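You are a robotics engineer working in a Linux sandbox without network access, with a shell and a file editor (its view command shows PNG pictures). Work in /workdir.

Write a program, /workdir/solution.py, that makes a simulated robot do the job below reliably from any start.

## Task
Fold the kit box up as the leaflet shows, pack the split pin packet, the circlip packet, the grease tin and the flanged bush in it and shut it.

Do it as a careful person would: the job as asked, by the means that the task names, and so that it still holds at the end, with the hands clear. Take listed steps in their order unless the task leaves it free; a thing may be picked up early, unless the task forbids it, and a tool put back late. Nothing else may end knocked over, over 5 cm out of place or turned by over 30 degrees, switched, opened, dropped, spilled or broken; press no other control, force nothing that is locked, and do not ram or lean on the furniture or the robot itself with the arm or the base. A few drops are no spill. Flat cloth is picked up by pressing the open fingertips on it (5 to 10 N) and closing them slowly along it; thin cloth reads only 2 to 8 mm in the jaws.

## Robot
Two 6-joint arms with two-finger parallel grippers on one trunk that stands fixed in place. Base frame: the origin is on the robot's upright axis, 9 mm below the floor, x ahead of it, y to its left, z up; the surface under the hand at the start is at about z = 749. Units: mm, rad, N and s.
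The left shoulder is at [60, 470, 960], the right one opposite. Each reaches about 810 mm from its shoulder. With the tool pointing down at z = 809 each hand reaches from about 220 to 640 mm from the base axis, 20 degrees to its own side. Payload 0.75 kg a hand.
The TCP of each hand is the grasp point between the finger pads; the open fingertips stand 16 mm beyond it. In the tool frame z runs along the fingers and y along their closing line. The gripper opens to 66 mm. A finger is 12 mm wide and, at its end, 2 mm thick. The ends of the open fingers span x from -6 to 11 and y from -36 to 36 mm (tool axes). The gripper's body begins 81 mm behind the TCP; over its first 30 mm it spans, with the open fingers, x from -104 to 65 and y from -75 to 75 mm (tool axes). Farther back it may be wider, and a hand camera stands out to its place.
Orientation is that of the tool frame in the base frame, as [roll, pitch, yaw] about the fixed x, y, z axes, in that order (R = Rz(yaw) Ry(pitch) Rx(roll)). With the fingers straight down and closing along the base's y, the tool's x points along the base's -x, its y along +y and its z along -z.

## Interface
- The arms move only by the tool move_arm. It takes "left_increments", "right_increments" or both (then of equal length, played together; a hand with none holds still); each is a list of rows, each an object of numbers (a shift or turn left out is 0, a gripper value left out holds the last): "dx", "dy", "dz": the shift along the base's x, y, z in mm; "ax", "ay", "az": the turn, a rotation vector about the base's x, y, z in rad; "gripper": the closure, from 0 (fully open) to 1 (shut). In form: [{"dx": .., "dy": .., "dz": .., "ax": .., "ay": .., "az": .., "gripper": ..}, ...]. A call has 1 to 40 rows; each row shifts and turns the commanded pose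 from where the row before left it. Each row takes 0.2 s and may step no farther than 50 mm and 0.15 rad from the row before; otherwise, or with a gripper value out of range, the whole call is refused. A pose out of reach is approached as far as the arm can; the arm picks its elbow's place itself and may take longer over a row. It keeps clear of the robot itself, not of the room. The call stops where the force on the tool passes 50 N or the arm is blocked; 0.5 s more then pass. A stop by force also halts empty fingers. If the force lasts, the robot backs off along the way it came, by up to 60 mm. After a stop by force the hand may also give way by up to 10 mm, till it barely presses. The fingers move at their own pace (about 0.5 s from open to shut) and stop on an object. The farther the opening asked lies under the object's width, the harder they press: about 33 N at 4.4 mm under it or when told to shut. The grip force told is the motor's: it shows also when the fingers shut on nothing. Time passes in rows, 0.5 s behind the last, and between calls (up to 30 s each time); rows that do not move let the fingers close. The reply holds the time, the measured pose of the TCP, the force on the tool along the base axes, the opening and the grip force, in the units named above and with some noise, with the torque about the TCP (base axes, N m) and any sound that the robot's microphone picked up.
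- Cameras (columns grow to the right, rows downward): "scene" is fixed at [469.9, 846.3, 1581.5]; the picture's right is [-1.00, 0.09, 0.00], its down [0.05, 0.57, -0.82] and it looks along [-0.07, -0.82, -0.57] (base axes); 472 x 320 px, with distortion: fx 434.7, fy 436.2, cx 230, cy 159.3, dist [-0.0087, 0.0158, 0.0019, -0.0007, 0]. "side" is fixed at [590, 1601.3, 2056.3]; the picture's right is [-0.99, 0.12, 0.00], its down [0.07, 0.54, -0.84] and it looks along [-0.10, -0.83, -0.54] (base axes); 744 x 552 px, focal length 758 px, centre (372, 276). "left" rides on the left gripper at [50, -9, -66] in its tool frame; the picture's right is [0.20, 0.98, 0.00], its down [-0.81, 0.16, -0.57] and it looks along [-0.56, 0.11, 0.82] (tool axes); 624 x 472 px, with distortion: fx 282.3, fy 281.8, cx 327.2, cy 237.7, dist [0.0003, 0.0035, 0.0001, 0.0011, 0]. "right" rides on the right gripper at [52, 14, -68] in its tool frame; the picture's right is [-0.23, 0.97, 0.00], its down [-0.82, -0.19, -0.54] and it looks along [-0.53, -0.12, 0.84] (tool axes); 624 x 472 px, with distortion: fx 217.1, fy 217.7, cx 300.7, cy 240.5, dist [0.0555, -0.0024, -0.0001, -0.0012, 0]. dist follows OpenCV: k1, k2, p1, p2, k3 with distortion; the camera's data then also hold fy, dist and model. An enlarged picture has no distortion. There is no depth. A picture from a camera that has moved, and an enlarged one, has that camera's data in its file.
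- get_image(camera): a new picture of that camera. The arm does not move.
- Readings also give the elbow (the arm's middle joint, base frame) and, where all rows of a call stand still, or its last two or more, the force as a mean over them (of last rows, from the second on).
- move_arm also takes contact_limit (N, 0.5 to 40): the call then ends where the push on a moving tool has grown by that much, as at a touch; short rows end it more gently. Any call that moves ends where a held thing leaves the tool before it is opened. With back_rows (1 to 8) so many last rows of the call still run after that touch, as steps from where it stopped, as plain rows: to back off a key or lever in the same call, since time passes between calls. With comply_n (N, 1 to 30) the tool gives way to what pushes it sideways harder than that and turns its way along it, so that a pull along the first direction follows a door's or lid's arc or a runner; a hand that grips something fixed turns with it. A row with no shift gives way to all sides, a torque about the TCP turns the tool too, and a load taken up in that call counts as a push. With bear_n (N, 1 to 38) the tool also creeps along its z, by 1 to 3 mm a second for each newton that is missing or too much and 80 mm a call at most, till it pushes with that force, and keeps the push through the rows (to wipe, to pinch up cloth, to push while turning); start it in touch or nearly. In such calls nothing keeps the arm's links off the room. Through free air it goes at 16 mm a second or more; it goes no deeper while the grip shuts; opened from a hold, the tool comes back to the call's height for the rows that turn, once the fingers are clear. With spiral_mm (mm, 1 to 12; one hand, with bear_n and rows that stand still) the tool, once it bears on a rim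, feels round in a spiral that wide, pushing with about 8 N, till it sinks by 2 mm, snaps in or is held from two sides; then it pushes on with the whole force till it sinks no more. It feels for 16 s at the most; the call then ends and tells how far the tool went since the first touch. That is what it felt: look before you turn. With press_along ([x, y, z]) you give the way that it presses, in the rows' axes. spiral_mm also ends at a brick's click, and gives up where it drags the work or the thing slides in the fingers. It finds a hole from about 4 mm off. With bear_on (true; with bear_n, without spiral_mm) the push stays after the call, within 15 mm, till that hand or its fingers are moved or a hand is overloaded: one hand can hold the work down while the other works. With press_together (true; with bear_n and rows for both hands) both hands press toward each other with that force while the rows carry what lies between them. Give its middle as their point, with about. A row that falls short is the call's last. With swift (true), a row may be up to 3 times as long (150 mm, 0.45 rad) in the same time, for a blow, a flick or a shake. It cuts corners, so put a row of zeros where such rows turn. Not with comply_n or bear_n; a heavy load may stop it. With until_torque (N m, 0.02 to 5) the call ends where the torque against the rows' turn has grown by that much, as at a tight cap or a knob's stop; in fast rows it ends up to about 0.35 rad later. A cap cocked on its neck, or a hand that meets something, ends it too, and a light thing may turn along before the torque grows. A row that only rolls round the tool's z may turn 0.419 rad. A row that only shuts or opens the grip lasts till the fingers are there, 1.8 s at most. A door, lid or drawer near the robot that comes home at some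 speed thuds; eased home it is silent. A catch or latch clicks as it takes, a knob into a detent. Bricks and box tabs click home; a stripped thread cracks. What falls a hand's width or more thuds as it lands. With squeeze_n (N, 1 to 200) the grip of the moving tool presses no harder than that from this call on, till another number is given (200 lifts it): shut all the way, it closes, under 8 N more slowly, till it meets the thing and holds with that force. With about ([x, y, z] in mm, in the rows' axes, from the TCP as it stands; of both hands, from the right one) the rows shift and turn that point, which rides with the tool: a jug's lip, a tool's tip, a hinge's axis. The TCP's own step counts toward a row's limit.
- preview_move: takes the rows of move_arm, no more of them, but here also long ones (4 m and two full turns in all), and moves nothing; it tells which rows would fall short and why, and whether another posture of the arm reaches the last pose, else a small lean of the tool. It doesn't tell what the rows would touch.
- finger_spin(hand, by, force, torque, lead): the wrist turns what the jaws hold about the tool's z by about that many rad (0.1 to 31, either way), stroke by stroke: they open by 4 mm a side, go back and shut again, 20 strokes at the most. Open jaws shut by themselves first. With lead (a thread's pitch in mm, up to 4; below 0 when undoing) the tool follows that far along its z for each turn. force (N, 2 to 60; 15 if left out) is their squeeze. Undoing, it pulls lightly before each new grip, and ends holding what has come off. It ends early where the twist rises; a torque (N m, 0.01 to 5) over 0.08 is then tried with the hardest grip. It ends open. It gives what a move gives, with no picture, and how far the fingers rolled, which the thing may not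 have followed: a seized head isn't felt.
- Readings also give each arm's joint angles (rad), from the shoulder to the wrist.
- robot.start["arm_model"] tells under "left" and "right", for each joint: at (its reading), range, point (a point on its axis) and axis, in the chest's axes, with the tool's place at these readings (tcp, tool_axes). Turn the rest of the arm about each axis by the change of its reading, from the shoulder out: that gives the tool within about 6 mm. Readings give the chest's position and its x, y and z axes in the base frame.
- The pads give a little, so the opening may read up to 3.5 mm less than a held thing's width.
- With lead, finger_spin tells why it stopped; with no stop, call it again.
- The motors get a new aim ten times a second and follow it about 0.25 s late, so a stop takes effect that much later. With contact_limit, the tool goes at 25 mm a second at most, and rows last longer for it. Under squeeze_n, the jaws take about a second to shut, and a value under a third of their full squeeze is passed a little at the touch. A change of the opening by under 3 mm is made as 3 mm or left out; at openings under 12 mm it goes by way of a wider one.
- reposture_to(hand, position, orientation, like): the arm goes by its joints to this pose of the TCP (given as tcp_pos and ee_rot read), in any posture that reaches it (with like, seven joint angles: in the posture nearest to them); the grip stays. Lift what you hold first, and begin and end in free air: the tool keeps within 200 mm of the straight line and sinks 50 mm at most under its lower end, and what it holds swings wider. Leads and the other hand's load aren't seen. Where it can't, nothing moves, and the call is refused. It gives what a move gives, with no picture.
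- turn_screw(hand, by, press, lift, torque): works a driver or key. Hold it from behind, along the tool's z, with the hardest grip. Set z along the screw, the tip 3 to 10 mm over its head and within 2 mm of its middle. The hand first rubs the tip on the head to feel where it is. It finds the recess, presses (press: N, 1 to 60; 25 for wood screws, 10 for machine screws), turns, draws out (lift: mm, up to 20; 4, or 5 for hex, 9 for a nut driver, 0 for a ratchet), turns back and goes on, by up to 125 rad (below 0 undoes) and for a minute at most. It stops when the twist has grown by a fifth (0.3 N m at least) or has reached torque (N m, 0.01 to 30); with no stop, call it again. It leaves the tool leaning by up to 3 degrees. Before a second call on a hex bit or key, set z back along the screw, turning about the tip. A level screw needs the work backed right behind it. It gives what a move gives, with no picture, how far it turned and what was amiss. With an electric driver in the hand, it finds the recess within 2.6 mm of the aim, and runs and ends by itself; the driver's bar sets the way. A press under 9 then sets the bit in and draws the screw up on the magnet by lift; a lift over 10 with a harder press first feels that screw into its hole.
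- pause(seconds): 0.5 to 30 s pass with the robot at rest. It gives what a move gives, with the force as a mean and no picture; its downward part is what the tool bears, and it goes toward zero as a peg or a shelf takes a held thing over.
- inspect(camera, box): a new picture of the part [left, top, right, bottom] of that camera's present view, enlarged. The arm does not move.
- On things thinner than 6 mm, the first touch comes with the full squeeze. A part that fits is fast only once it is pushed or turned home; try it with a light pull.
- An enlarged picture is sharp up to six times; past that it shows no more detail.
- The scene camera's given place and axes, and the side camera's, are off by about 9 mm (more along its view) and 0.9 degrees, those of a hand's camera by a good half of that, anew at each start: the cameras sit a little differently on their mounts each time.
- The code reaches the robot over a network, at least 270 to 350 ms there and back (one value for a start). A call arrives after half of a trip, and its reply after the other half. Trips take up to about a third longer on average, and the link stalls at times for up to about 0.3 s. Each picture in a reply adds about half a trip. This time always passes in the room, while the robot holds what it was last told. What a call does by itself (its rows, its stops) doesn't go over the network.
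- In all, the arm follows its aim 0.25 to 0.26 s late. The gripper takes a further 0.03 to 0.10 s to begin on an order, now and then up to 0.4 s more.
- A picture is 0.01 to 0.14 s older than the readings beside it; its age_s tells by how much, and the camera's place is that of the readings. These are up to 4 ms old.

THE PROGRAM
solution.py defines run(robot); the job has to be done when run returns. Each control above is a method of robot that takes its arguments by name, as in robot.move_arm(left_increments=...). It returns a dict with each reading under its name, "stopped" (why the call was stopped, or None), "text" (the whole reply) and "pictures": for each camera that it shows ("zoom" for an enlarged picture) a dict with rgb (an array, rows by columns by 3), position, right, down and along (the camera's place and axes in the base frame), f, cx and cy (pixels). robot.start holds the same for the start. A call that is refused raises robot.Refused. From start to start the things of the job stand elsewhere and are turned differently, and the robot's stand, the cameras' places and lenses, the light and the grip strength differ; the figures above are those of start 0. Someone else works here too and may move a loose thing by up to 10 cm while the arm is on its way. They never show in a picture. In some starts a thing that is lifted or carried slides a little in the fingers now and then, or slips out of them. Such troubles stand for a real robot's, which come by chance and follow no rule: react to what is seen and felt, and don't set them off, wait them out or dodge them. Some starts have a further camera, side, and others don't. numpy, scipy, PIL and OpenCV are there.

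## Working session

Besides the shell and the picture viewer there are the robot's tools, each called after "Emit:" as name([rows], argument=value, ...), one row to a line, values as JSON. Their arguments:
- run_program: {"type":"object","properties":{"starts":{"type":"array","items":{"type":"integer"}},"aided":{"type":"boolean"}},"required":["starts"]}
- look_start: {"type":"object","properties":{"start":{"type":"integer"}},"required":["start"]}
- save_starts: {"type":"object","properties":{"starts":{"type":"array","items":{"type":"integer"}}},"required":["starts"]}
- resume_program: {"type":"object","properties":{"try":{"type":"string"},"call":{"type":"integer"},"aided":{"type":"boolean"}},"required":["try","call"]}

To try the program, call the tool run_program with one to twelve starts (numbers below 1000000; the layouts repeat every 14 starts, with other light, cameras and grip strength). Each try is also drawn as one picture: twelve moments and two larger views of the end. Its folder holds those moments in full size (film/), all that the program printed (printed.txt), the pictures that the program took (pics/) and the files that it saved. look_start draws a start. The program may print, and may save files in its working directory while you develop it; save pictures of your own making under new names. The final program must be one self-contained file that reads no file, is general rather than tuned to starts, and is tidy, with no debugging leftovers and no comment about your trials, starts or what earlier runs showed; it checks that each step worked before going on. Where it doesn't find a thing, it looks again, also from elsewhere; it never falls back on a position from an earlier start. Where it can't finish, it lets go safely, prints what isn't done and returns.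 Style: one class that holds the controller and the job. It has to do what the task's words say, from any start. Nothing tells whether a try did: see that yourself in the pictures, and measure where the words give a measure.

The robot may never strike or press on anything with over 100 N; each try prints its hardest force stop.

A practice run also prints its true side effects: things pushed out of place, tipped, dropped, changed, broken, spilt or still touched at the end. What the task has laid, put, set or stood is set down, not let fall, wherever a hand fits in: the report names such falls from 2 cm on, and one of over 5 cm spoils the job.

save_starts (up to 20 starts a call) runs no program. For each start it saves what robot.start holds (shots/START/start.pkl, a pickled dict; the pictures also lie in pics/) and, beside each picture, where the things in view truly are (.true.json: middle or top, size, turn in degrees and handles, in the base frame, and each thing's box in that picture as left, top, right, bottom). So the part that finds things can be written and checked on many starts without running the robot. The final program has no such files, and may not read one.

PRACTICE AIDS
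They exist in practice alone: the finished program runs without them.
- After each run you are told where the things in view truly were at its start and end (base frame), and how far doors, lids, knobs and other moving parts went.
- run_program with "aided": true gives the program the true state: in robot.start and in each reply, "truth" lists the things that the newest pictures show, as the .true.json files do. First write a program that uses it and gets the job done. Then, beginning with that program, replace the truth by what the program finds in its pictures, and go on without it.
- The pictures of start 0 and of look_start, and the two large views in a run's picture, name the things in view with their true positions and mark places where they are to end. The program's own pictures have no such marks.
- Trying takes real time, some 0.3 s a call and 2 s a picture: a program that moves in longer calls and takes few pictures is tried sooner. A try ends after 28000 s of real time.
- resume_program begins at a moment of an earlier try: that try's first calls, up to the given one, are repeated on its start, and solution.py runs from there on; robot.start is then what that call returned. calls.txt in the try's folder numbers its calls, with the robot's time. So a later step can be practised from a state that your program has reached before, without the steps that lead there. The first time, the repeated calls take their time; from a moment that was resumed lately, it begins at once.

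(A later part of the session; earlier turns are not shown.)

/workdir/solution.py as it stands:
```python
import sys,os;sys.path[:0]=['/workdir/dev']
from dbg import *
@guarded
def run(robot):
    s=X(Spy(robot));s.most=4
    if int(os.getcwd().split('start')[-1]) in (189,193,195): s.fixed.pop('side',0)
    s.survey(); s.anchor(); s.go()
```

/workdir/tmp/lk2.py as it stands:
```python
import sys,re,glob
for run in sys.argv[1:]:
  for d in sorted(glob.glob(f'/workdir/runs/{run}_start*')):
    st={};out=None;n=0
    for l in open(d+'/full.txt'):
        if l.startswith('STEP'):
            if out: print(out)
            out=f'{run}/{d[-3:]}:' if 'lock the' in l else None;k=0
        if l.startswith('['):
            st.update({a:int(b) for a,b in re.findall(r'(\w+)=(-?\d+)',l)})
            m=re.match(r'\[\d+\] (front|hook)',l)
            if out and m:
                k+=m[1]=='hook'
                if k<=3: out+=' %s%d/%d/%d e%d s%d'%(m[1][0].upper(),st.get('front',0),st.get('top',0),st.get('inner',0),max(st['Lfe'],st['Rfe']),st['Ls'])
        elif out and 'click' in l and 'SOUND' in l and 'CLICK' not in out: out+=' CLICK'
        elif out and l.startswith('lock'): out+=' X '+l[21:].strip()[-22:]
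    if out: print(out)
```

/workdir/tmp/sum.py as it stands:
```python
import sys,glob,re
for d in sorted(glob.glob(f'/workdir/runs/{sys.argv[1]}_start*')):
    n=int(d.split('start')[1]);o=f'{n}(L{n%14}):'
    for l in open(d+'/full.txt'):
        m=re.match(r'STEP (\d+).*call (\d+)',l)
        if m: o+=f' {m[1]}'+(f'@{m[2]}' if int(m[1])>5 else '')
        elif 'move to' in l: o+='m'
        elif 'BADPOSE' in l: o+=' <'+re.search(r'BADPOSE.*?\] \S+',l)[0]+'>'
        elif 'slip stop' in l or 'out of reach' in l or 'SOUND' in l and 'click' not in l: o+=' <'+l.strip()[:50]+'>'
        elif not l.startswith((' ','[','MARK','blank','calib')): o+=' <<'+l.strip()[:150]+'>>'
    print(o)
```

```bash
cd /workdir; sed -n 420,830p dev/job.py
```

```text
        tips = sweep(*left)
        self.move(LEFT, *tips[1:3], speed=40, free=False)
        self.tell('under', LEFT, RIGHT)
        self.move(RIGHT, push=push / 2)
        self.move(RIGHT, *hold(*right)[2:4], speed=7, width=(57, OPEN))
        self.move(RIGHT, hold(*right)[4], speed=30)
        self.move(RIGHT, push=-19 * EZ)
        self.ease(RIGHT, 28)
        self.tell('leaned', LEFT, RIGHT)
        self.move(LEFT, *tips[3:], speed=20, push=[6 * self.crease('front')[:3, :3] @ ray(a) for a in (105, 120, 132, 142)])
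        self.tell('top', LEFT, RIGHT)
        self.move(LEFT, *tips[-2:2:-1], raised(tips[1], 12), tips[0], speed=40, push=(0, 0, 0), free=False)
        self.move(RIGHT, push=-3 * EZ)
        self.move(RIGHT, hold(*right)[3], speed=30)
        self.lift(RIGHT)
        self.look({'top': 33, 'inner': 2})

    def push_front(self):
        """The left hand's lower fingertip raises the front wall against the sides and bears on it; the right hand holds the floor."""
        front, top, inner = (self.fold[name] for name in FRONT)
        stages = np.array([(front, top, inner), *((angle, top + 20, inner + 5) for angle in np.linspace(front + 6, 74, 5)), (86, 80, inner + 5)])
        stages[:, 1] = np.minimum(stages[:, 1], np.maximum(167 - inner - stages[:, 0], top))
        points = [49.2 * ray(a) + 7 * ray(b) + (14 if inner < 40 else 3) * ray(c) - 2 * ray(c + 90) for a, b, c in stages.cumsum(1)]
        points.insert(0, points[0] + (36 * ray(14) if front < 20 else max(38 * ray(front + top + inner)[0] + 14, 20) * EX))

        def path(along, first, more, slant, twist):
            leans = np.interp([point[0] for point in points], (-25, 70), (first + more, first))
            tips = [self.crease('front', along) @ pose(rz(rad(twist)), point) @ held(-OPEN / 2 * ray(-lean), lean, 1, slant)
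                    for point, lean in zip(points, leans)]
            return [raised(tips[0], 50), *tips]
        options = ranked(costs((-85, -60), .1, -85), costs(range(30, 56, 5), .2, 40), costs((0, 10, 20), .1),
                         costs(range(-30, 21, 10), .1), costs((0, -15, -30), .1))
        options = [option for option in options if sum(option[1][1:3]) <= 60]
        spots = {(x, y): abs(x + 20) / 40 + y / 5 for x in (-50, -20, 20, 50) for y in (10, 25, 40)}
        hook = self.hooking(self.swept(LEFT, path(-85, 45, 10, -10, -30)[-1:], OPEN))
        folds = [dict(zip(FRONT, stage)) for stage in stages[::2]]
        tips = path(*self.team_up(LEFT, path, options, OPEN, spots, FRONT, folds, OPEN, [NOTHING] * len(points) + [self.swept(RIGHT, hook[:6:2], HOOK)]))[1:]
        self.reach(LEFT, tips[0], OPEN)
        self.move(RIGHT, push=self.push[RIGHT] * EZ - 2.5 * self.box[:3, 1])
        pushes = [force * self.crease('front')[:3, :3] @ ray(angle + 135) for force, angle in zip((0, 2, 4, 4, 4, 4), stages[:, 0])]
        self.move(LEFT, *tips[1:4], speed=25, push=pushes[:3])
        self.tell('front', LEFT, RIGHT)
        self.move(LEFT, *tips[4:], speed=30, push=pushes[3:] + [2 * self.box[:3, 1] - 6 * EZ])
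        self.tell('front', LEFT, RIGHT)
        self.move(LEFT, self.tip(LEFT), speed=10, push=self.box[:3, 1] - 9 * EZ)
        self.tell('front', LEFT, RIGHT)
        if not 42 < (self.tip(LEFT) - self.box)[2, 3] - OPEN / 2 * abs(self.tip(LEFT)[2, 1]) < 72:
            raise RuntimeError('the finger is not on the front wall')
        self.lift(RIGHT)
        self.look({'front': 89, 'top': (stages[-1, 1] + top + 25) / 2, 'inner': inner + 3})
        self.tell('front', LEFT)
        if self.fold['front'] < 68:
            raise RuntimeError('the front wall is not up')

    def lean_on(self, spots, overhang, skew, rigid=None, least=40):
        """The pose in which the back of the left hand's shut fingers lies on a wall's top edge."""
        def path(spot, lean, swivel, roll):
            place = put(self.box, spot)
            axes = self.pointing(LEFT, place, lean, swivel, roll + swivel)
            ahead = unit(axes[:, 2] * [1, 1, 0])
            tip = pose(axes, place + overhang * ahead + (2 - overhang * np.tan(rad(67.4 - lean))) * EZ)
            return [tip, raised(tip, 40)]
        options = []
        for cost, option in ranked(spots, costs(range(least, 66, 5), .2, 43), costs(range(-60, 61, 10), .05), costs((90, -90))):
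            inward = -np.sign(option[0][0]) * EX if abs(option[0][0]) > 95 else EY
            square = unit(path(*option)[0][:2, 2]) @ (self.box[:3, :3] @ inward)[:2]
            if square > np.cos(rad(skew)):
                options.append((cost + 5 * (1 - square), option))
        return path(*self.choose(LEFT, path, sorted(options), 0, rigid))[0]

    def hooking(self, rigid=None):
        """The right hand's way over the front wall: the inner finger rolls it over, the outer one keeps it upright."""
        stages = ((-26, 82, 8, 56), (-36, 65, 8, 56), (-39, 49, 8, 56), (-41, 45, 6, 40), (-36, 28, -4, 38), (-33, 9.5, -11, 36),
                  (-5, 13, -11, 0), (-7, 12, -1, 0), (-8, 15, 8, 0))

        def path(flip, along, slant, twist):
            return [self.crease('front', along) @ pose(rz(rad(twist))) @ held((x, 0, z) + width / 2 * ray(-lean), lean, flip, slant)
                    for x, z, lean, width in stages]
        options = ranked(FLIPS, costs((40, 55, 70), .1, 55), costs((-10, 0, 10, 20), .2), costs((0, 8, -8), .4))
        options = [option for option in options if option[1][1] + option[1][2] <= 80]
        return path(*self.choose(RIGHT, path, options, HOOK, rigid))

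    def hook(self):
        """The right hand rolls the inner wall down and pinches it against the front wall."""
        tips = inv(self.box) @ self.hooking()
        self.squeeze, self.clicked = 200, False
        self.reach(RIGHT, self.box @ tips[0], 56, 20)
        self.move(RIGHT, *self.box @ tips[1:3], speed=20, push=np.outer((4, 6), -EZ))
        self.tell('hook', RIGHT, LEFT)
        for force in (2, 4, 6):
            self.move(RIGHT, self.wanted(RIGHT), self.box @ tips[3], speed=10, push=force * self.box[:3, 1] - 8 * EZ, width=(self.width[RIGHT], 40))
            self.tell('hook', RIGHT)
            self.look({'front': 89, 'top': 82, 'inner': 20, ('front ear', 1): 90, ('front ear', -1): 90})
            if (tips[3] - inv(self.box) @ self.tip(RIGHT))[1, 3] < 8:
                break
        else:
            raise RuntimeError('the front wall does not come upright')
        self.move(RIGHT, self.wanted(RIGHT), *self.box @ tips[4:6], speed=15, push=np.outer((8, 8, 3), -EZ) + self.box[:3, 1], width=(40, 36, 36))
        self.tell('hook', RIGHT)
        self.move(LEFT, raised(self.tip(LEFT), 8), speed=8, push=(0, 0, 0), free=False)
        self.move(LEFT, backed(raised(self.wanted(LEFT), 10), 50))
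        shut, upright, rocked = self.box @ tips[6:]
        self.move(RIGHT, shut, speed=20, width=0, push=-EZ)
        self.tell('hook', RIGHT)
        self.move(RIGHT, upright, speed=20)
        for _ in range(3):
            self.tell('hook', RIGHT)
            if self.dry or self.now['right_gripper_width'] < 14:
                break
            self.move(RIGHT, rocked, upright, speed=20)
        self.check_grip(RIGHT, 7, 24)
        across = tips[7]
        twist = pose(place=across[:3, 3]) @ pose(rz(-np.arctan(across[0, 1] / across[1, 1]))) @ pose(place=-across[:3, 3])
        self.look(PINCHED, self.box @ twist)

    def press_ridge(self, planned):
        """The left hand presses the pinched wall's tabs home; for want of room the right draws the box back first."""
        for share in (.5, 1, None):
            try:
                tip = self.lean_on({(x, -63.5, 54): abs(x + 55) / 10 for x in (-70, -55)}, 15, 50)
                break
            except RuntimeError:
                if share is None:
                    raise
                target = blend(self.box, planned, share)
                self.move(RIGHT, target @ inv(self.box) @ self.wanted(RIGHT), speed=30)
                self.look(PINCHED, target)
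        self.squeeze = 6
        self.move(RIGHT)
        self.press(LEFT, tip, 0, 12)
        for squeeze in (None, 9, 6):
            if squeeze:
                self.move(LEFT, raised(tip, 4), push=(0, 0, 0), free=False)
                for self.squeeze, width in ((200, 15), (200, 0), (200, 12.5), (squeeze, 0)):
                    self.move(RIGHT, width=width, push=(0, 0, 0), free=False)
            for force in (20, 26, 32):
                self.tell('ridge', LEFT, RIGHT)
                if not self.clicked:
                    self.move(RIGHT, push=(14 - force) * EZ)
                    self.move(LEFT, tip, push=-force * EZ)
            if self.clicked or self.dry:
                break
        self.move(RIGHT, width=14, push=(0, 0, 0), free=False)
        self.move(LEFT, push=-22 * EZ)
        self.tell('ridge', LEFT, RIGHT)
        if not (self.clicked or self.dry):
            raise RuntimeError('the tabs did not click')
        self.move(RIGHT, width=30, free=False)
        self.move(RIGHT, backed(self.wanted(RIGHT), 60))
        self.lift(LEFT)
        self.look(LOCKED)
        if self.fold['front'] > 78:
            self.fold.update(LOCKED)
            self.fast = set(LOCKED)

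    def carry(self, target):
        """Slides the box to a new place by one of its walls."""
        def path(name, along, flip, slant):
            angle = self.fold[name]
            grip = inv(self.box) @ self.crease(name, along) @ held(28 * ray(angle) - 3.5 * (name == 'front') * EX, 90 - angle, flip, slant)
            tips = [blend(self.box, target, share) @ grip for share in np.linspace(0, 1, 5)]
            return [raised(tips[0], 50), *tips, raised(tips[-1], 50)]
        walls = {name: 0 for name in (('side', 1), ('side', -1), 'front') if self.fold[name] > 60} or {('wing', 1): 0}
        options = ranked(walls, costs((0, 30) if ('wing', 1) in walls else (-40, 0, 40), .02), FLIPS, costs(range(-30, 31, 15), .1))
        tips = path(*self.choose(RIGHT, path, options, 30, card=self.card_cloud([*walls, *FRONT, ('front ear', 1), ('front ear', -1)])))
        self.squeeze = 20
        self.reach(RIGHT, tips[1], 36)
        self.move(RIGHT, width=0, free=False)
        self.check_grip(RIGHT, .9, 16)
        self.move(RIGHT, *tips[2:-1], speed=50, free=False)
        self.tell('carried', RIGHT)
        self.move(RIGHT, width=36, free=False)
        self.move(RIGHT, tips[-1])
        self.look(place=target)

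    def hold_wall(self):
        if not self.pressing(LEFT):
            self.clear(RIGHT)
            self.press(LEFT, self.lean_on({(-100, y, 50.7): abs(y - 20) / 8 for y in (-20, 0, 20)}, 15, 68), 0, 20)

    def fold_wing(self, name):
        alongs = costs((0, 14, 28), .1, 14)
        self.mind_platform([{name: 25}])
        self.clear(LEFT)
        if self.fold[name] < 17:
            self.prise(name, 40.8, alongs)
        if 17 <= self.fold[name] < 65:
            self.let_back(name, *self.bend(name, 40.8, 138, alongs), 80)
        if self.fold[name] >= 65:
            self.flatten(name, alongs)

    def flatten(self, name, alongs):
        """With one finger standing on the lid, the other presses a wing flat so that it will stand square."""
        leans, widths = (20, 29, 33, 32, 22, 5), (OPEN, 54, 41, 31, 23, 20)

        def path(*way):
            return [self.span(name, -46, lean, width, *way) for lean, width in zip(leans, widths)]
        tips = path(*self.choose(RIGHT, path, ranked(FLIPS, alongs, costs(range(-20, 21, 10), .2)), 20, card=self.card_cloud([name])))
        self.squeeze = 200
        self.press(RIGHT, tips[0], OPEN, 16)
        self.tell('stood', RIGHT)
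        self.move(RIGHT, *tips, speed=10, width=widths)
        self.tell('flat', RIGHT)
        self.move(RIGHT, *tips[::-1], speed=20, width=widths[::-1], push=-8 * EZ)
        self.lift(RIGHT, 70)
        self.look({name: 99})

    def raise_back(self):
        alongs = costs((-50, -25, 0, 25, 50), .03)
        self.hold_wall()
        if self.fold['flap'] < 17:
            self.prise('flap', 40.1, alongs)
        if self.fold['flap'] < 17:
            return
        stages = ((0, 0, 60), (12, 8, 48), (30, 12, 44), (50, 12, 42), (68, 12, 42), (85, 14, 42))
        (flip, along, slant), radius = self.bend('flap', 40.1, 98, alongs, [dict(zip(('back', 'lid', 'flap'), stage)) for stage in stages])
        tips = [self.crease('flap', along, {'back': back, 'lid': lid}) @ held(radius * ray(flap) + 3 * EX, 90 - flap, flip, slant)
                for back, lid, flap in stages]
        pulls = [force * self.crease('back')[:3, :3] @ ray(stage[0] + 30) for force, stage in zip((3, 4, 3, 1, 0, 0), stages)]
        for tip, pull in zip(tips, pulls):
            self.move(RIGHT, tip, speed=45, push=pull, free=False)
            self.snap('b', at=(0, 120, 60), r=200)
            self.tell('back', RIGHT)
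        self.wait(3)
        self.move(RIGHT, *tips[-2:2:-1], speed=50, free=False)
        self.move(RIGHT, width=30, free=False)
        self.move(RIGHT, backed(self.wanted(RIGHT), 45))
        self.lift(LEFT)
        self.fast = {*self.fast, ('wing', 1), ('wing', -1)}
        self.look({'back': 38, 'lid': 6, 'flap': 45})

    def lower_lid(self):
        """The right hand brings the lid forward by its top, or from its hinge up if it is creased already."""
        start = np.array([self.fold['back'], self.fold['lid']])
        creased = start[1] > 28
        stages = [*np.linspace(start, (90, 54), 5), (89, 54)] if creased else [*np.linspace(start, (82, 18), 5), (89, 27), (89, 40), (89, 54)]
        sweep = [self.card_cloud(fold={'back': back, 'lid': lid}) for back, lid in stages]
        sweep = [cloud[cloud[:, 2] > self.box[2, 3] + 75] for cloud in sweep]

        def by_top(along, rake, lean, roll):
            tips, hinge = [], self.crease('back', along)
            for back, total in np.cumsum(stages, 1):
                tilt, normal = np.interp(total, (45, 100), (rake, 0)), ray(total - 90)
                point = 133.5 * ray(total) + 15 * ray(-tilt) - 25 * ray(90 - tilt)
                point += max(1.5 + 5 * normal[0] - point @ normal, 0) * normal
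                tips.append(pose(turn(rad(tilt) * hinge[:3, 1]) @ self.pointing(RIGHT, hinge[:3, 3], lean, 0, roll),
                                 put(hinge, 49.2 * ray(back) + point)))
            return [pose(place=25 * hinge[:3, 0]) @ tips[0], *tips]

        def by_wall(lean, swivel, roll):
            hinge = self.crease('back', 70)
            axes = self.pointing(RIGHT, hinge[:3, 3], lean, swivel, roll + swivel)
            tips = [pose(axes, put(hinge, 49.2 * ray(back) + radius * ray(total) + 4 * ray(total - 90)))
                    for (back, total), radius in zip(np.cumsum(stages, 1), [20] * 5 + [100])]
            return [pose(place=25 * hinge[:3, 0]) @ tips[0], *tips]
        guide = self.lean_on({(x, -63, 53): abs(x + 55) / 10 for x in (-65, -55)}, 10, 35, [np.concatenate(sweep[-4:]), NOTHING], 50)
        rigid = self.swept(LEFT, [guide], 0)
        if creased:
            options = ranked(costs((30, 40, 50), .1), costs(range(0, 121, 15)), costs(range(-180, 180, 45), .01))
            tips = by_wall(*self.choose(RIGHT, by_wall, options, 0, [np.r_[rigid, cloud] for cloud in (sweep[0], *sweep[:-1], NOTHING)]))
        else:
            options = ranked(costs((60, 75), .1, 75), costs((30, 20), .4, 30), costs((0, 10, 20), .2, 10), costs(range(-135, 136, 45), .01))
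            tips = by_top(*self.choose(RIGHT, by_top, options, 0, rigid))
        self.reach(RIGHT, tips[0], 0)
        self.press(LEFT, guide, 0, 20 if creased else 14)
        self.move(RIGHT, *tips[1:], speed=40, push=np.outer([3] * 5 + [1] if creased else 1, -self.box[:3, 1]))
        self.tell('lid', RIGHT, LEFT)
        self.move(LEFT, push=(0, 0, 0), free=False)
        self.move(LEFT, raised(self.wanted(LEFT), 10), backed(raised(self.wanted(LEFT), 10), 60), speed=40)
        self.look({'back': 89, 'lid': min(stages[-1][1], 51), 'flap': self.fold['flap'], ('back ear', 1): 90, ('back ear', -1): 90})
        if self.fold['back'] + self.fold['lid'] < 118:
            raise RuntimeError('the lid did not come along')

    def back_up(self, along):
        """Stands the right hand's fingers on the bench, close behind the back wall."""
        def path(flip):
            tip = self.crease('back', along) @ pose(rz(np.pi / 2), (9.5, 0, -1)) @ held((0, 0, 0), 0, flip, -8)
            return [tip, raised(tip, 6), pose(place=16 * self.box[:3, 1] + 6 * EZ) @ tip]
        tips = path(*self.choose(RIGHT, path, ranked(FLIPS)))
        self.reach(RIGHT, tips[2], OPEN)
        self.move(RIGHT, tips[1], speed=20, free=False)
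        self.move(RIGHT, tips[0], speed=15, push=-20 * EZ)
        self.tell('stop', RIGHT, LEFT)
        self.box = self.box @ pose(place=EY * (self.box[:3, 1] @ (self.tip(RIGHT) - tips[0])[:3, 3]))
        return tips[2]

    def tuck(self, most=102):
        """The left hand straddles the lid's front crease: one finger bends the flap in, the other bears the lid down."""
        lid, flap = self.fold['back'] + self.fold['lid'] - 90, self.fold['flap']
        stages = (lid, flap - 25, 22), (max(lid + 2, 53), flap + 10, 22), (59, 80, 16), (63, 94, 7), (68, most, 3), (78, most - 2, 2)

        def widths(lean):
            return [min(24 * np.sin(rad(max(flap, 80))) / np.cos(rad(lid - lean)) + slack, 50) for lid, flap, slack in stages]

        def path(along, lean, slant):
            points = [49.2 * EZ + 133.5 * ray(90 + lid) + 22 * ray(90 + lid + flap) for lid, flap, _ in stages]
            return [self.crease('back', along) @ held(point + width / 2 * ray(lean) + 5 * abs(np.sin(rad(slant))) * ray(90 + lean), -lean, -1, slant)
                    for point, width in zip(points, widths(lean))]

        def go(stage, inward, down):
            self.move(LEFT, self.wanted(LEFT), path(*way)[stage], speed=20, width=(self.width[LEFT], widths(way[1])[stage]),
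                      push=inward * self.box[:3, 1] - down * EZ)
            self.tell('tuck', LEFT)
            return (self.tip(LEFT) - self.wanted(LEFT))[2, 3]
        way = self.choose(LEFT, path, ranked(costs((-60, -40), .05), costs(range(30, 56, 5), .2, 35), costs(range(-30, 31, 10), .15)), 40)
        self.squeeze = 200
        self.reach(LEFT, path(*way)[0], widths(way[1])[0], 15)
        go(1, 0, 1.5)
        self.move(RIGHT, pose(place=15 * self.box[:3, 1] + 25 * EZ) @ self.wanted(RIGHT), speed=30, push=(0, 0, 0), free=False)
        behind = self.back_up(way[0])
        for stage, inward, down in ((2, 3, 3), (3, 7, 3.5), (4, 8, 4)):
            go(stage, inward, down)
        for _ in range(4):
            if go(5, 6, 4) < 7:
                break
            go(4, 8, 4)
            self.box = self.box @ pose(place=1.5 * EY)
            go(4, 8, 4)
        else:
            raise RuntimeError('the flap does not go in')
        self.move(LEFT, pose(place=-2 * self.box[:3, 1]) @ self.wanted(LEFT), speed=10, push=-3 * EZ)
        self.tell('eased', LEFT)
        self.move(RIGHT, behind, speed=20, push=(0, 0, 0), free=False)
        self.tell('left', LEFT)
        self.fold.update(back=88, lid=79, flap=95)

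    def press_lid(self):
        """The right hand takes the lid over from the left and presses it level."""
        def path(spot, lean, roll):
            places = [put(self.box, (spot, -35, z)) for z in (85, 75, 53.5)]
            return [pose(self.pointing(RIGHT, place, lean, 0, roll), place) for place in places]
        options = ranked(costs((40, 70), .03), costs((0, 10, 20, 30), .2), costs(range(-135, 136, 45), .01))
        tips = path(*self.choose(RIGHT, path, options, 0))
        self.reach(RIGHT, tips[0], 0)
        self.move(RIGHT, tips[1], speed=15, push=-2 * EZ)
        self.tell('over', RIGHT, LEFT)
        self.move(LEFT, raised(self.wanted(LEFT), 3), speed=10, width=self.width[LEFT] + 10, push=(0, 0, 0), free=False)
        self.move(LEFT, backed(self.wanted(LEFT), 70), speed=40)
        self.tell('gone', RIGHT)
        self.move(RIGHT, tips[2], speed=20, push=-3 * EZ)
        self.tell('shut', RIGHT)
        self.move(RIGHT, push=-np.clip(3 + 2 * (self.tip(RIGHT) - tips[2])[2, 3], 3, 12) * EZ)
        self.wait(8)
        self.tell('shut', RIGHT)
        self.lift(RIGHT, 120)
        self.fold.update(back=89, lid=91, flap=86)

    def fold_front(self):
        planned = self.box
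        self.push_front()
        self.hook()
        self.press_ridge(planned)

    def shut(self):
        self.clear(LEFT)
        self.lower_lid()
        self.tuck()
        self.press_lid()
        if not self.dry:
            self.review()

    # ------------------------------------------------------------------ where the box is to lie

    def rehearse(self, action, box):
        """The least room that the hands would have in an action with the box at this place."""
        double = copy.copy(self)
        double.dry, double.spare, double.box, double.fold = True, 18, box, dict(self.fold)
        double.goal, double.width = {hand: self.rest[hand] for hand in HANDS}, dict(self.width)
        double.push = dict.fromkeys(HANDS, np.zeros(3))
        try:
            action(double)
        except RuntimeError:
            return -np.inf
        return double.spare

    def margins(self, boxes, points):
        """For points of the box at several places: their distances from all that bounds the work."""
        spots = np.einsum('nij,kj->nki', boxes[:, :3, :3], points) + boxes[:, None, :3, 3]
        margins = {hand: -norm((spots - self.shoulder[hand])[..., :2], axis=2) for hand in HANDS}
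        for name, frame, half in (('tray', self.tray, TRAY[:2] + 4), ('leaflet', self.leaflet @ pose(place=150 * EY), (210, 150))):
            outside = np.abs(put(inv(frame), spots)[..., :2]) - half
            margins[name] = norm(np.maximum(outside, 0), axis=2) + np.minimum(outside.max(2), 0)
        return dict(margins, platform=spots[..., 0], edge=put(inv(self.edge), spots)[..., 1])

    def shortfall(self, boxes, wishes):
        return norm([np.zeros(len(boxes))] + [np.maximum(limit - self.margins(boxes, np.array([(x, y, 0)]))[kind][:, 0], 0)
                                              for kind, x, y, limit in wishes], axis=0)

    def crowding(self, boxes, gap):
        frames = self.frames(self.fold)
        points = np.concatenate([put(frames[name], np.linspace((*a, 0), (*b, 0), int(norm(np.subtract(a, b)) / 23) + 1, False))
                                 for name, (*_, ring) in PANELS.items() for a, b in zip(ring, ring[1:] + ring[:1])])
        margins = self.margins(boxes, points)
        worst = np.max([(gap - margins['tray']) * (points[:, 2] < 22), gap - margins['leaflet'], -40 - margins['edge'],
                        (170 - margins['platform']) * (points[:, 2] > 15)], axis=(0, 2))
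        return np.maximum(worst, 0)

    def best_place(self, steps):
        """Where the box should lie for the first of these steps, and if it can be, for the next ones too."""
        action, wishes = steps[0][1:3]
        stuck = self.attempt in (2, 4) and not (self.parts or self.packed)
        best = self.rehearse(action, self.box) + 2 - 20 * stuck - self.shortfall(self.box[None], wishes)[0] / 8, self.box
        self.tried = [round(max(best[0], -99))]  # dev
        if best[0] > 6:
            return self.box
        boxes = np.array([pose(rz(rad(yaw)), (x, y, self.box[2, 3])) for x in range(230, 460, 12)
                          for y in range(-380, 0, 12) for yaw in range(-170, -84, 5)])
        cost = self.shortfall(boxes, wishes) + self.apart(boxes, self.box) / 25 + 60 * stuck * (self.apart(boxes, self.box) < 50)
        cost += sum(.25 * .75 ** k * np.minimum(self.shortfall(boxes, step[2]), 40) for k, step in enumerate(steps[1:5]))
        boxes, cost = boxes[cost < cost.min() + 110], cost[cost < cost.min() + 110]
        cost += self.crowding(boxes, 18) ** 2 / 8
```

```bash
cd /workdir; cp -r dev tmp/dev_085; cp solution.py tmp/drv_dev.py; python tmp/sum.py 085; python tmp/lk2.py 085; grep -h "over:" runs/085_start*/full.txt | head -40; tail -40 runs/085_start167/full.txt | cut -c1-220
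```

```text
161(L7): 0 <slip stop 6> 1m <slip stop 6> 2m 3 4 5m 6@255m 7@304m 8@385m 9@444 9@461 10@507 11@565 12@599 13@621 14@646 15@669m <<DONE {'Rbe': 90, 'Rw': 96, 'lid': 92, 'back': 87, 'Rs': 89, 'top': 76, 'Rfe': 90, 'Lbe': 89, 'flap': 88, 'inner': 103}>>
165(L11): 0 1m 2m 3 4m 5m 6@259 7@290m <out of reach left> <out of reach left> <out of reach left> <out of reach left> 8@367 9@415 10@461m 11@531 <slip stop 3> <<pack part 1 of 4: the part is not in the fingers>> 11@584 <slip stop 13> <<pack part 1 of 4: the part is not in the fingers>> 11@640 12@687 13@712 14@739 15@764 <<DONE {'Rbe': 89, 'back': 88, 'Rw': 97, 'lid': 93, 'Rs': 89, 'Lbe': 89, 'Lw': 98}>>
167(L13): 0 1m 2m 3m 4 5m 6@279 6@321 6@366m 6@406 6@437 <<ERROR SystemError('enough') [('run', 7), ('go', 128), ('work', 1191), ('begin', 126)]>>
168(L0): 0mmm 1 2m 3 4 5m 6@303 7@337 9@398m 10@460 11@516 <slip stop 4> <<pack part 1 of 4: the part is not in the fingers>> 11@566 <slip stop 3> 12@612 13@639 14@665m 15@713 <<DONE {'Rbe': 89, 'back': 87, 'lid': 92, 'Rw': 93, 'Rs': 89, 'Lbe': 90, 'Lw': 99, 'top': 91, 'flap': 88}>>
171(L3): 0mmmm 0 <slip stop 6> 1 2 3m 4 5m 6@311 7@343m 8@410 9@461 10@508m 10@543 10@560m 11@635 12@667 13@696 14@731 15@755 15@825 <<shut the lid: the left hand has no room>> <<DONE {'Rbe': 89, 'back': 88, 'Lbe': 89, 'lid': 93, 'Rw': 96, 'Rs': 89, 'Lw': 97, 'Lfe': 90, 'Ls': 89}>>
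173(L5): 0mmmm 1 2 3 4 5m 6@263 7@296 8@351 9@399 10@445m 11@511 12@544m 13@587 14@611m 15@656 <<DONE {'Rbe': 89, 'back': 87, 'Rw': 97, 'Rs': 89, 'lid': 93, 'Lbe': 89, 'Rfe': 90, 'top': 86, 'Lw': 98}>>
177(L9): 0mmm 1 2 3 4 5m 6@286 7@316 9@370 10@413m 11@478 12@513 13@539 14@567 14@578m 15@625 <<DONE {'Rbe': 89, 'back': 87, 'Rw': 97, 'Rs': 89, 'lid': 92, 'Lbe': 89, 'Rfe': 90, 'top': 89, 'Lw': 99}>>
180(L12): 0m 1 1 2 3m 4m 5 6@289 7@321 8@375 9@422m 10@480 11@533 12@568m 13@613 14@638 15@664 <<DONE {'Rbe': 89, 'back': 87, 'Rw': 98, 'lid': 92, 'Rs': 89, 'Lbe': 89, 'Rfe': 90, 'top': 89, 'Lw': 98}>>
193(L11): 0 1m 1 2m 3 4m 1m <<fold the left side: the right hand has no room>> 5m 6@287 7@324m <out of reach left> <out of reach left> 8@392m 9@446 10@487 11@545 12@576 13@599 14@621 15@643 <<DONE {'Rbe': 89, 'back': 88, 'lid': 94, 'Lbe': 89, 'Rw': 98, 'Rs': 90, 'Lw': 100, 'top': 92, 'Ls': 90, 'flap': 86}>>
195(L13): 0 1 2m 3m 4 5m 6@235 7@265m 8@329m <<fold the right wing: a move was stopped in row 1 (right hand): the force on the tool passed its limit at 50 N>> 8@380 9@402 10@443 11@503 <slip stop 4> <<pack part 1 of 4: the part is not in the fingers>> 11@551 <slip stop 4> <<pack part 1 of 4: the part is not in the fingers>> 11@601 12@634 13@660 14@688 15@711m <<DONE {'Rbe': 89, 'lid': 92, 'Rw': 98, 'back': 87, 'Rs': 90, 'top': 91, 'Lbe': 89, 'Rfe': 90, 'flap': 88, 'inner': 88}>>
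085/161: F33/51/4 e80 s85 F92/51/6 e100 s81 F92/51/2 e100 s81 F92/51/2 e100 s81 H92/43/55 e97 s81 H92/53/53 e97 s84 H92/53/98 e92 s86 CLICK
085/165: F24/41/4 e80 s86 F92/52/8 e101 s81 F92/50/6 e100 s81 F92/50/6 e100 s81 H92/82/13 e99 s88 H92/96/10 e94 s90 H92/98/53 e90 s90 CLICK
085/168: F23/52/3 e80 s87 F92/55/8 e100 s82 F92/57/8 e100 s82 F92/57/8 e100 s82 H90/85/10 e100 s89 H90/92/10 e100 s89 H90/98/49 e92 s90 CLICK
085/171: F31/44/1 e80 s82 F92/56/7 e103 s82 F92/56/7 e103 s82 F92/58/7 e103 s82 H92/77/15 e103 s88 H92/89/11 e103 s91 H90/97/54 e90 s91 CLICK
085/173: F25/64/4 e80 s87 F91/61/9 e99 s83 F91/63/9 e99 s83 F89/67/9 e97 s83 H89/77/20 e94 s87 H89/83/20 e94 s87 H89/98/50 e92 s90 CLICK
085/177: F22/50/4 e80 s85 F92/60/9 e101 s83 F90/63/9 e99 s83 F90/63/9 e99 s83 H90/84/11 e97 s89 H90/94/11 e93 s89 H90/98/49 e93 s90 CLICK
085/180: F24/51/4 e80 s83 F92/51/9 e100 s81 F89/59/9 e98 s81 F89/59/9 e98 s81 H91/82/12 e101 s88 H91/91/12 e96 s90 H91/98/50 e92 s90 CLICK
085/193: F29/45/3 e80 s72 F92/55/7 e110 s75 F92/55/7 e110 s75 F92/55/7 e110 s75 H92/83/13 e112 s90 H92/86/13 e110 s90 H92/98/53 e90 s90 CLICK
085/195: F24/45/4 e80 s86 F92/53/10 e100 s82 F92/54/10 e100 s82 F92/54/10 e100 s82 H92/81/12 e97 s88 H92/90/10 e95 s88 H92/98/49 e92 s91 CLICK
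[90] over: box[-3 0 0] y-0 t0 Rbe=-21 Rfe=-21 Rs=144 | r [65.1 -0.9 13.3] e[ 3. -0.9 0.6] F[ 8 -2 17] w22 g5
[131] over: box[5 1 0] y1 t0 Lbe=-17 Lfe=-17 Ls=143 | r [-64.4 -2.4 13.4] e[-2.4 -2.4 0.7] F[-4 1 15] w22 g7
[721] over: box[0 0 0] y-0 t0 | r [ 71. -35.2 74.8] e[ 1. -0.2 -0.2] F[ 0 -1 2] w0 g19 | l [-65.6 -51.4 63.3] e[-5.6 -1.3 -4.1] F[0 2 0] w30 g0
[94] over: box[-6 2 0] y-0 t0 Rbe=-20 Rfe=-20 Rs=146 | r [63.1 0.2 13.1] e[0.2 0.2 1.2] F[ 5 0 19] w19 g7
[138] over: box[8 0 0] y1 t0 Lbe=-6 Lfe=-6 Ls=140 | r [-65.7 -1.4 14.3] e[-1.8 -1.4 2.6] F[-3 2 19] w22 g8
[805] over: box[ 0 -2 0] y0 t0 | r [ 71.7 -34.1 74. ] e[ 1.7 0.9 -1. ] F[0 1 2] w0 g22 | l [-60. -51.9 63.1] e[-0. -3.1 -4.6] F[ 0 4 -2] w34 g0
[98] over: box[-11 1 0] y-2 t0 Rbe=-6 Rfe=-6 | r [63.3 -4.2 11.6] e[ 3. -4.2 -0.9] F[ 6 -3 18] w21 g0
[145] over: box[27 1 0] y1 t0 Ls=128 | r [-62. -0.5 11.2] e[ 0.6 -0.5 -0.9] F[-3 0 14] w19 g0
[165] over: box[-6 2 0] y-1 t0 Rbe=-23 Rfe=-23 Rs=145 | r [63.3 20.8 12.1] e[ 2.1 0.8 -0.2] F[ 4 -2 20] w21 g4
[197] over: box[ 3 -1 0] y0 t0 Lbe=-6 Lfe=-6 Ls=140 | r [-65.5 19.9 16. ] e[-2.3 -0.1 4.2] F[-2 1 18] w22 g8
[760] over: box[-1 0 0] y0 t0 | r [ 40.8 -33.9 75.3] e[0.8 1.1 0.3] F[-1 0 1] w0 g26 | l [-61.3 -50. 64.4] e[-1.3 -0.8 -4. ] F[ 0 3 -1] w32 g2
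[156] over: box[-6 1 0] y-0 t0 Rbe=-16 Rfe=-16 Rs=142 | r [68.4 18.4 11.2] e[ 2.9 -1.6 -0.2] F[ 8 -6 20] w19 g4
[192] over: box[10 0 0] y1 t0 Lbe=-6 Lfe=-6 | r [-66.4 -2. 11.9] e[-3.7 -2. -0.1] F[-4 2 14] w21 g2
[796] over: box[ 1 -3 0] y0 t0 | r [ 40.7 -34.9 72.8] e[ 0.7 0.1 -2.2] F[0 0 1] w0 g25 | l [-60.8 -51.7 63.9] e[-0.8 -1. -4.1] F[0 3 1] w32 g1
[140] over: box[-1 1 0] y0 t0 Rbe=-22 Rfe=-21 Rs=146 | r [64.6 0.7 12.9] e[-0.5 0.7 1.4] F[ 8 -1 27] w22 g10
[176] over: box[3 1 0] y0 t0 Lbe=-14 Lfe=-14 Ls=143 | r [-65. -18.1 14.6] e[-1.6 1.9 2.2] F[-3 1 14] w22 g6
[700] over: box[ 0 -1 0] y-0 t0 | r [ 40. -34.7 73.9] e[ 0. 0.3 -1.1] F[-1 0 2] w0 g26 | l [-59.7 -50.4 63.6] e[ 0.3 -1.2 -4.8] F[-1 4 -1] w34 g0
[167] over: box[-4 0 0] y-1 t0 Rbe=-8 Rfe=-8 Rs=142 | r [63.4 0.6 14.4] e[0.5 0.6 2.4] F[ 6 -3 23] w23 g10
[199] over: box[ 5 -2 0] y-0 t0 Lbe=-5 Lfe=-5 Ls=140 | r [-65.1 20.3 15.7] e[-1.8 0.3 3.9] F[-5 2 14] w22 g6
[664] over: box[ 0 -2 0] y-0 t0 | r [ 70.3 -34.8 75. ] e[0.3 0.2 0. ] F[0 0 2] w0 g24 | l [-60.9 -51.8 63.9] e[-0.9 -1.2 -4.1] F[0 2 0] w32 g0
[108] over: box[-8 1 0] y-1 t0 Rbe=-14 Rfe=-14 Rs=141 | r [64.4 -0.1 11.6] e[ 1.8 -0.1 -0.4] F[ 7 -2 20] w21 g3
[159] over: box[13 1 0] y1 t0 Lbe=-7 Lfe=-7 Ls=140 | r [-62.1 19.5 12. ] e[ 0.1 -0.5 -0.1] F[-2 1 11] w21 g6
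[703] over: box[ 0 -2 0] y0 t0 flap=92 lid=83 | r [ 41.2 -34.5 73.6] e[ 1.2 0.5 -1.4] F[0 0 2] w0 g26 | l [-59.6 -51.5 63.6] e[ 0.4 -2.2 -4.7] F[ 0 1 -1] w34 g0
[89] over: box[-5 4 0] y-2 t0 Rbe=-19 Rfe=-19 Rs=143 | r [66.2 -0.2 12.4] e[ 3.9 -0.2 0.3] F[ 7 -2 22] w20 g4
[133] over: box[38 0 0] y2 t0 Ls=114 | r [-65.6 -4. 11.8] e[-1.6 -4. 0.1] F[ 0 -2 18] w18 g0
[147] over: box[20 0 0] y2 t0 Ls=129 | r [-69.7 -4.2 10.9] e[-2. -4.2 -0. ] F[-3 0 18] w16 g0
[680] over: box[ 0 -2 0] y-0 t0 | r [ 39.6 -33.1 74.1] e[-0.4 1.9 -0.9] F[0 0 1] w0 g26 | l [-39.7 -53.7 64.6] e[ 0.3 -2.5 -4.1] F[0 2 0] w32 g1
[89] over: box[ 0 -1 0] y-0 t0 Rbe=-11 Rfe=-11 Rs=143 | r [64.6 -2.1 13.5] e[ 3.2 -2.1 1.2] F[ 5 -1 21] w24 g9
[121] over: box[6 3 0] y1 t0 Lbe=-7 Lfe=-7 Ls=141 | r [-66.2 1.2 15.4] e[-1.7 1.2 3.7] F[-3 1 19] w21 g8
[761] over: box[-1 -3 0] y-0 t0 | r [ 71.7 -35.4 74.7] e[ 1.7 -0.4 -0.3] F[-1 0 2] w0 g23 | l [-65. -50.5 61.1] e[-5. -0.4 -6.3] F[1 2 0] w32 g1
[378] look 0.64: box[0 0 0] y0 t0
   choose r (1, 0, -10)  18
   choose l (-85, 45, 0, -30) thing -4
   choose r (1, 0, 0) card 9
   choose l (-85, 40, 0, -15) thing -1
   choose r (1, 25, -10) platform 9
   choose l (-85, 40, 10, -30) thing -1
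   choose r (1, 0, 10) platform 1
   choose l (-60, 40, -10, -15) platform 2
   {'platform': 7, 'wrist': 4, 'limits': 1}
[387] down: box[-1 0 0] y0 t0 | r [ 2.7 -143.6 2.3] e[ 2.7 1.1 -0.7] F[ 3 0 15] w66 g0
[389] caught: box[-1 -2 0] y0 t0 | r [ 2.4 -143. 2.4] e[ 2.4 1.7 -0.6] F[ 1 0 25] w61 g10
[390] raised: box[-2 -1 0] y0 t0 top=22 | r [ 2.4 -142.3 4. ] e[ 2.4 2.5 -1. ] F[ 1 -6 31] w60 g12
[391] prised: box[-6 2 0] y1 t0 inner=7 top=37 | r [ 1.6 -136.1 12.2] e[ 1.6 6.4 -1.9] F[ 3 -5 25] w58 g9
[392] under: box[12 19 0] y-7 t0 | l [ -62. -145.1 29.6] e[-4.9 4.5 11.5] F[ -8 -18 14] w29 g0 | r [ 0.5 -120.1 11.7] e[ 0.5 28.8 -2.4] F[ 6 9 28] w56 g7
[396] leaned: box[16 21 0] y-9 t0 inner=5 top=30 | l [ -64.7 -145.7 22.7] e[-7.7 3.9 4.6] F[ -6 -11 8] w29 g0 | r [ -0.5 -117.8 21.8] e[-0.5 23.6 -2.4] F[ 5 8 23] w64 g0
[397] top: box[12 16 0] y-8 t0 inner=0 top=20 | l [ -70.4 -108. 66.3] e[-13.4 13.2 14.8] F[-2 -5 2] w29 g0 | r [ -0.8 -123.7 21.8] e[-0.8 17.7 -2.5] F[ 1 3 20] w64 g0
[406] look 0.67: box[0 0 0] y-0 t0
STEP 6 crease the front wall t=961 call 406
   choose r (1, 0, -10)  18
   choose l (-85, 45, -10, -15) thing -1
   choose r (1, 25, -10) card 15
   choose l (-85, 45, 0, 0) thing -2
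   choose r (1, 25, 0) card 7
   choose l (-85, 40, 0, 0) thing 1
   choose r (1, 0, 0) card 8
   choose l (-85, 40, 0, -15) thing 1
   choose r (1, 0, 10) card 1
   choose l (-85, 40, 0, -15) thing 3
   {'platform': 8, 'limits': 2, 'wrist': 1}
[418] down: box[0 0 0] y-0 t0 | r [ 0.9 -144.7 1.2] e[ 0.9 0.1 -0.6] F[ 3 0 20] w65 g0
[420] caught: box[ 0 -3 0] y-0 t0 | r [ 0.6 -144.4 1.4] e[ 0.6 0.3 -0.4] F[ 1 1 25] w59 g2
[421] raised: box[-2 1 0] y1 t0 top=23 | r [ 0.2 -140.8 3.2] e[ 0.2 4. -1. ] F[-1 -5 22] w58 g13
[422] prised: box[-4 5 0] y1 t0 inner=7 top=37 | r [ -0.6 -134.6 11. ] e[-0.6 7.9 -2.2] F[ 0 -5 26] w56 g6
[423] under: box[ 9 15 0] y-5 t0 | l [ -84.2 -147.6 25.2] e[-2.2 2. 7.1] F[ -3 -15 10] w29 g0 | r [ -3.3 -123.5 10.6] e[-3.3 26.9 -2.6] F[ 5 6 31] w55 g5
[427] leaned: box[12 14 0] y-8 t0 inner=6 top=32 | l [ -85.7 -149.8 16.6] e[-3.7 -0.2 -1.5] F[-3 -6 2] w29 g0 | r [ -2. -124.9 21.1] e[-2. 16.5 -2.5] F[ 5 4 23] w64 g0
[428] top: box[12 14 0] y-8 t0 inner=-0 top=20 | l [ -88.2 -113.3 64.9] e[-6.1 7.8 13.4] F[ 0 -7 2] w29 g0 | r [ -2. -124.9 21.1] e[-2. 16.5 -2.5] F[ 3 4 26] w64 g0
[437] look 0.63: box[0 1 0] y0 t0
STEP 6 crease the front wall t=1049 call 437
ERROR SystemError('enough') [('run', 7), ('go', 128), ('work', 1191), ('begin', 126)]
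```

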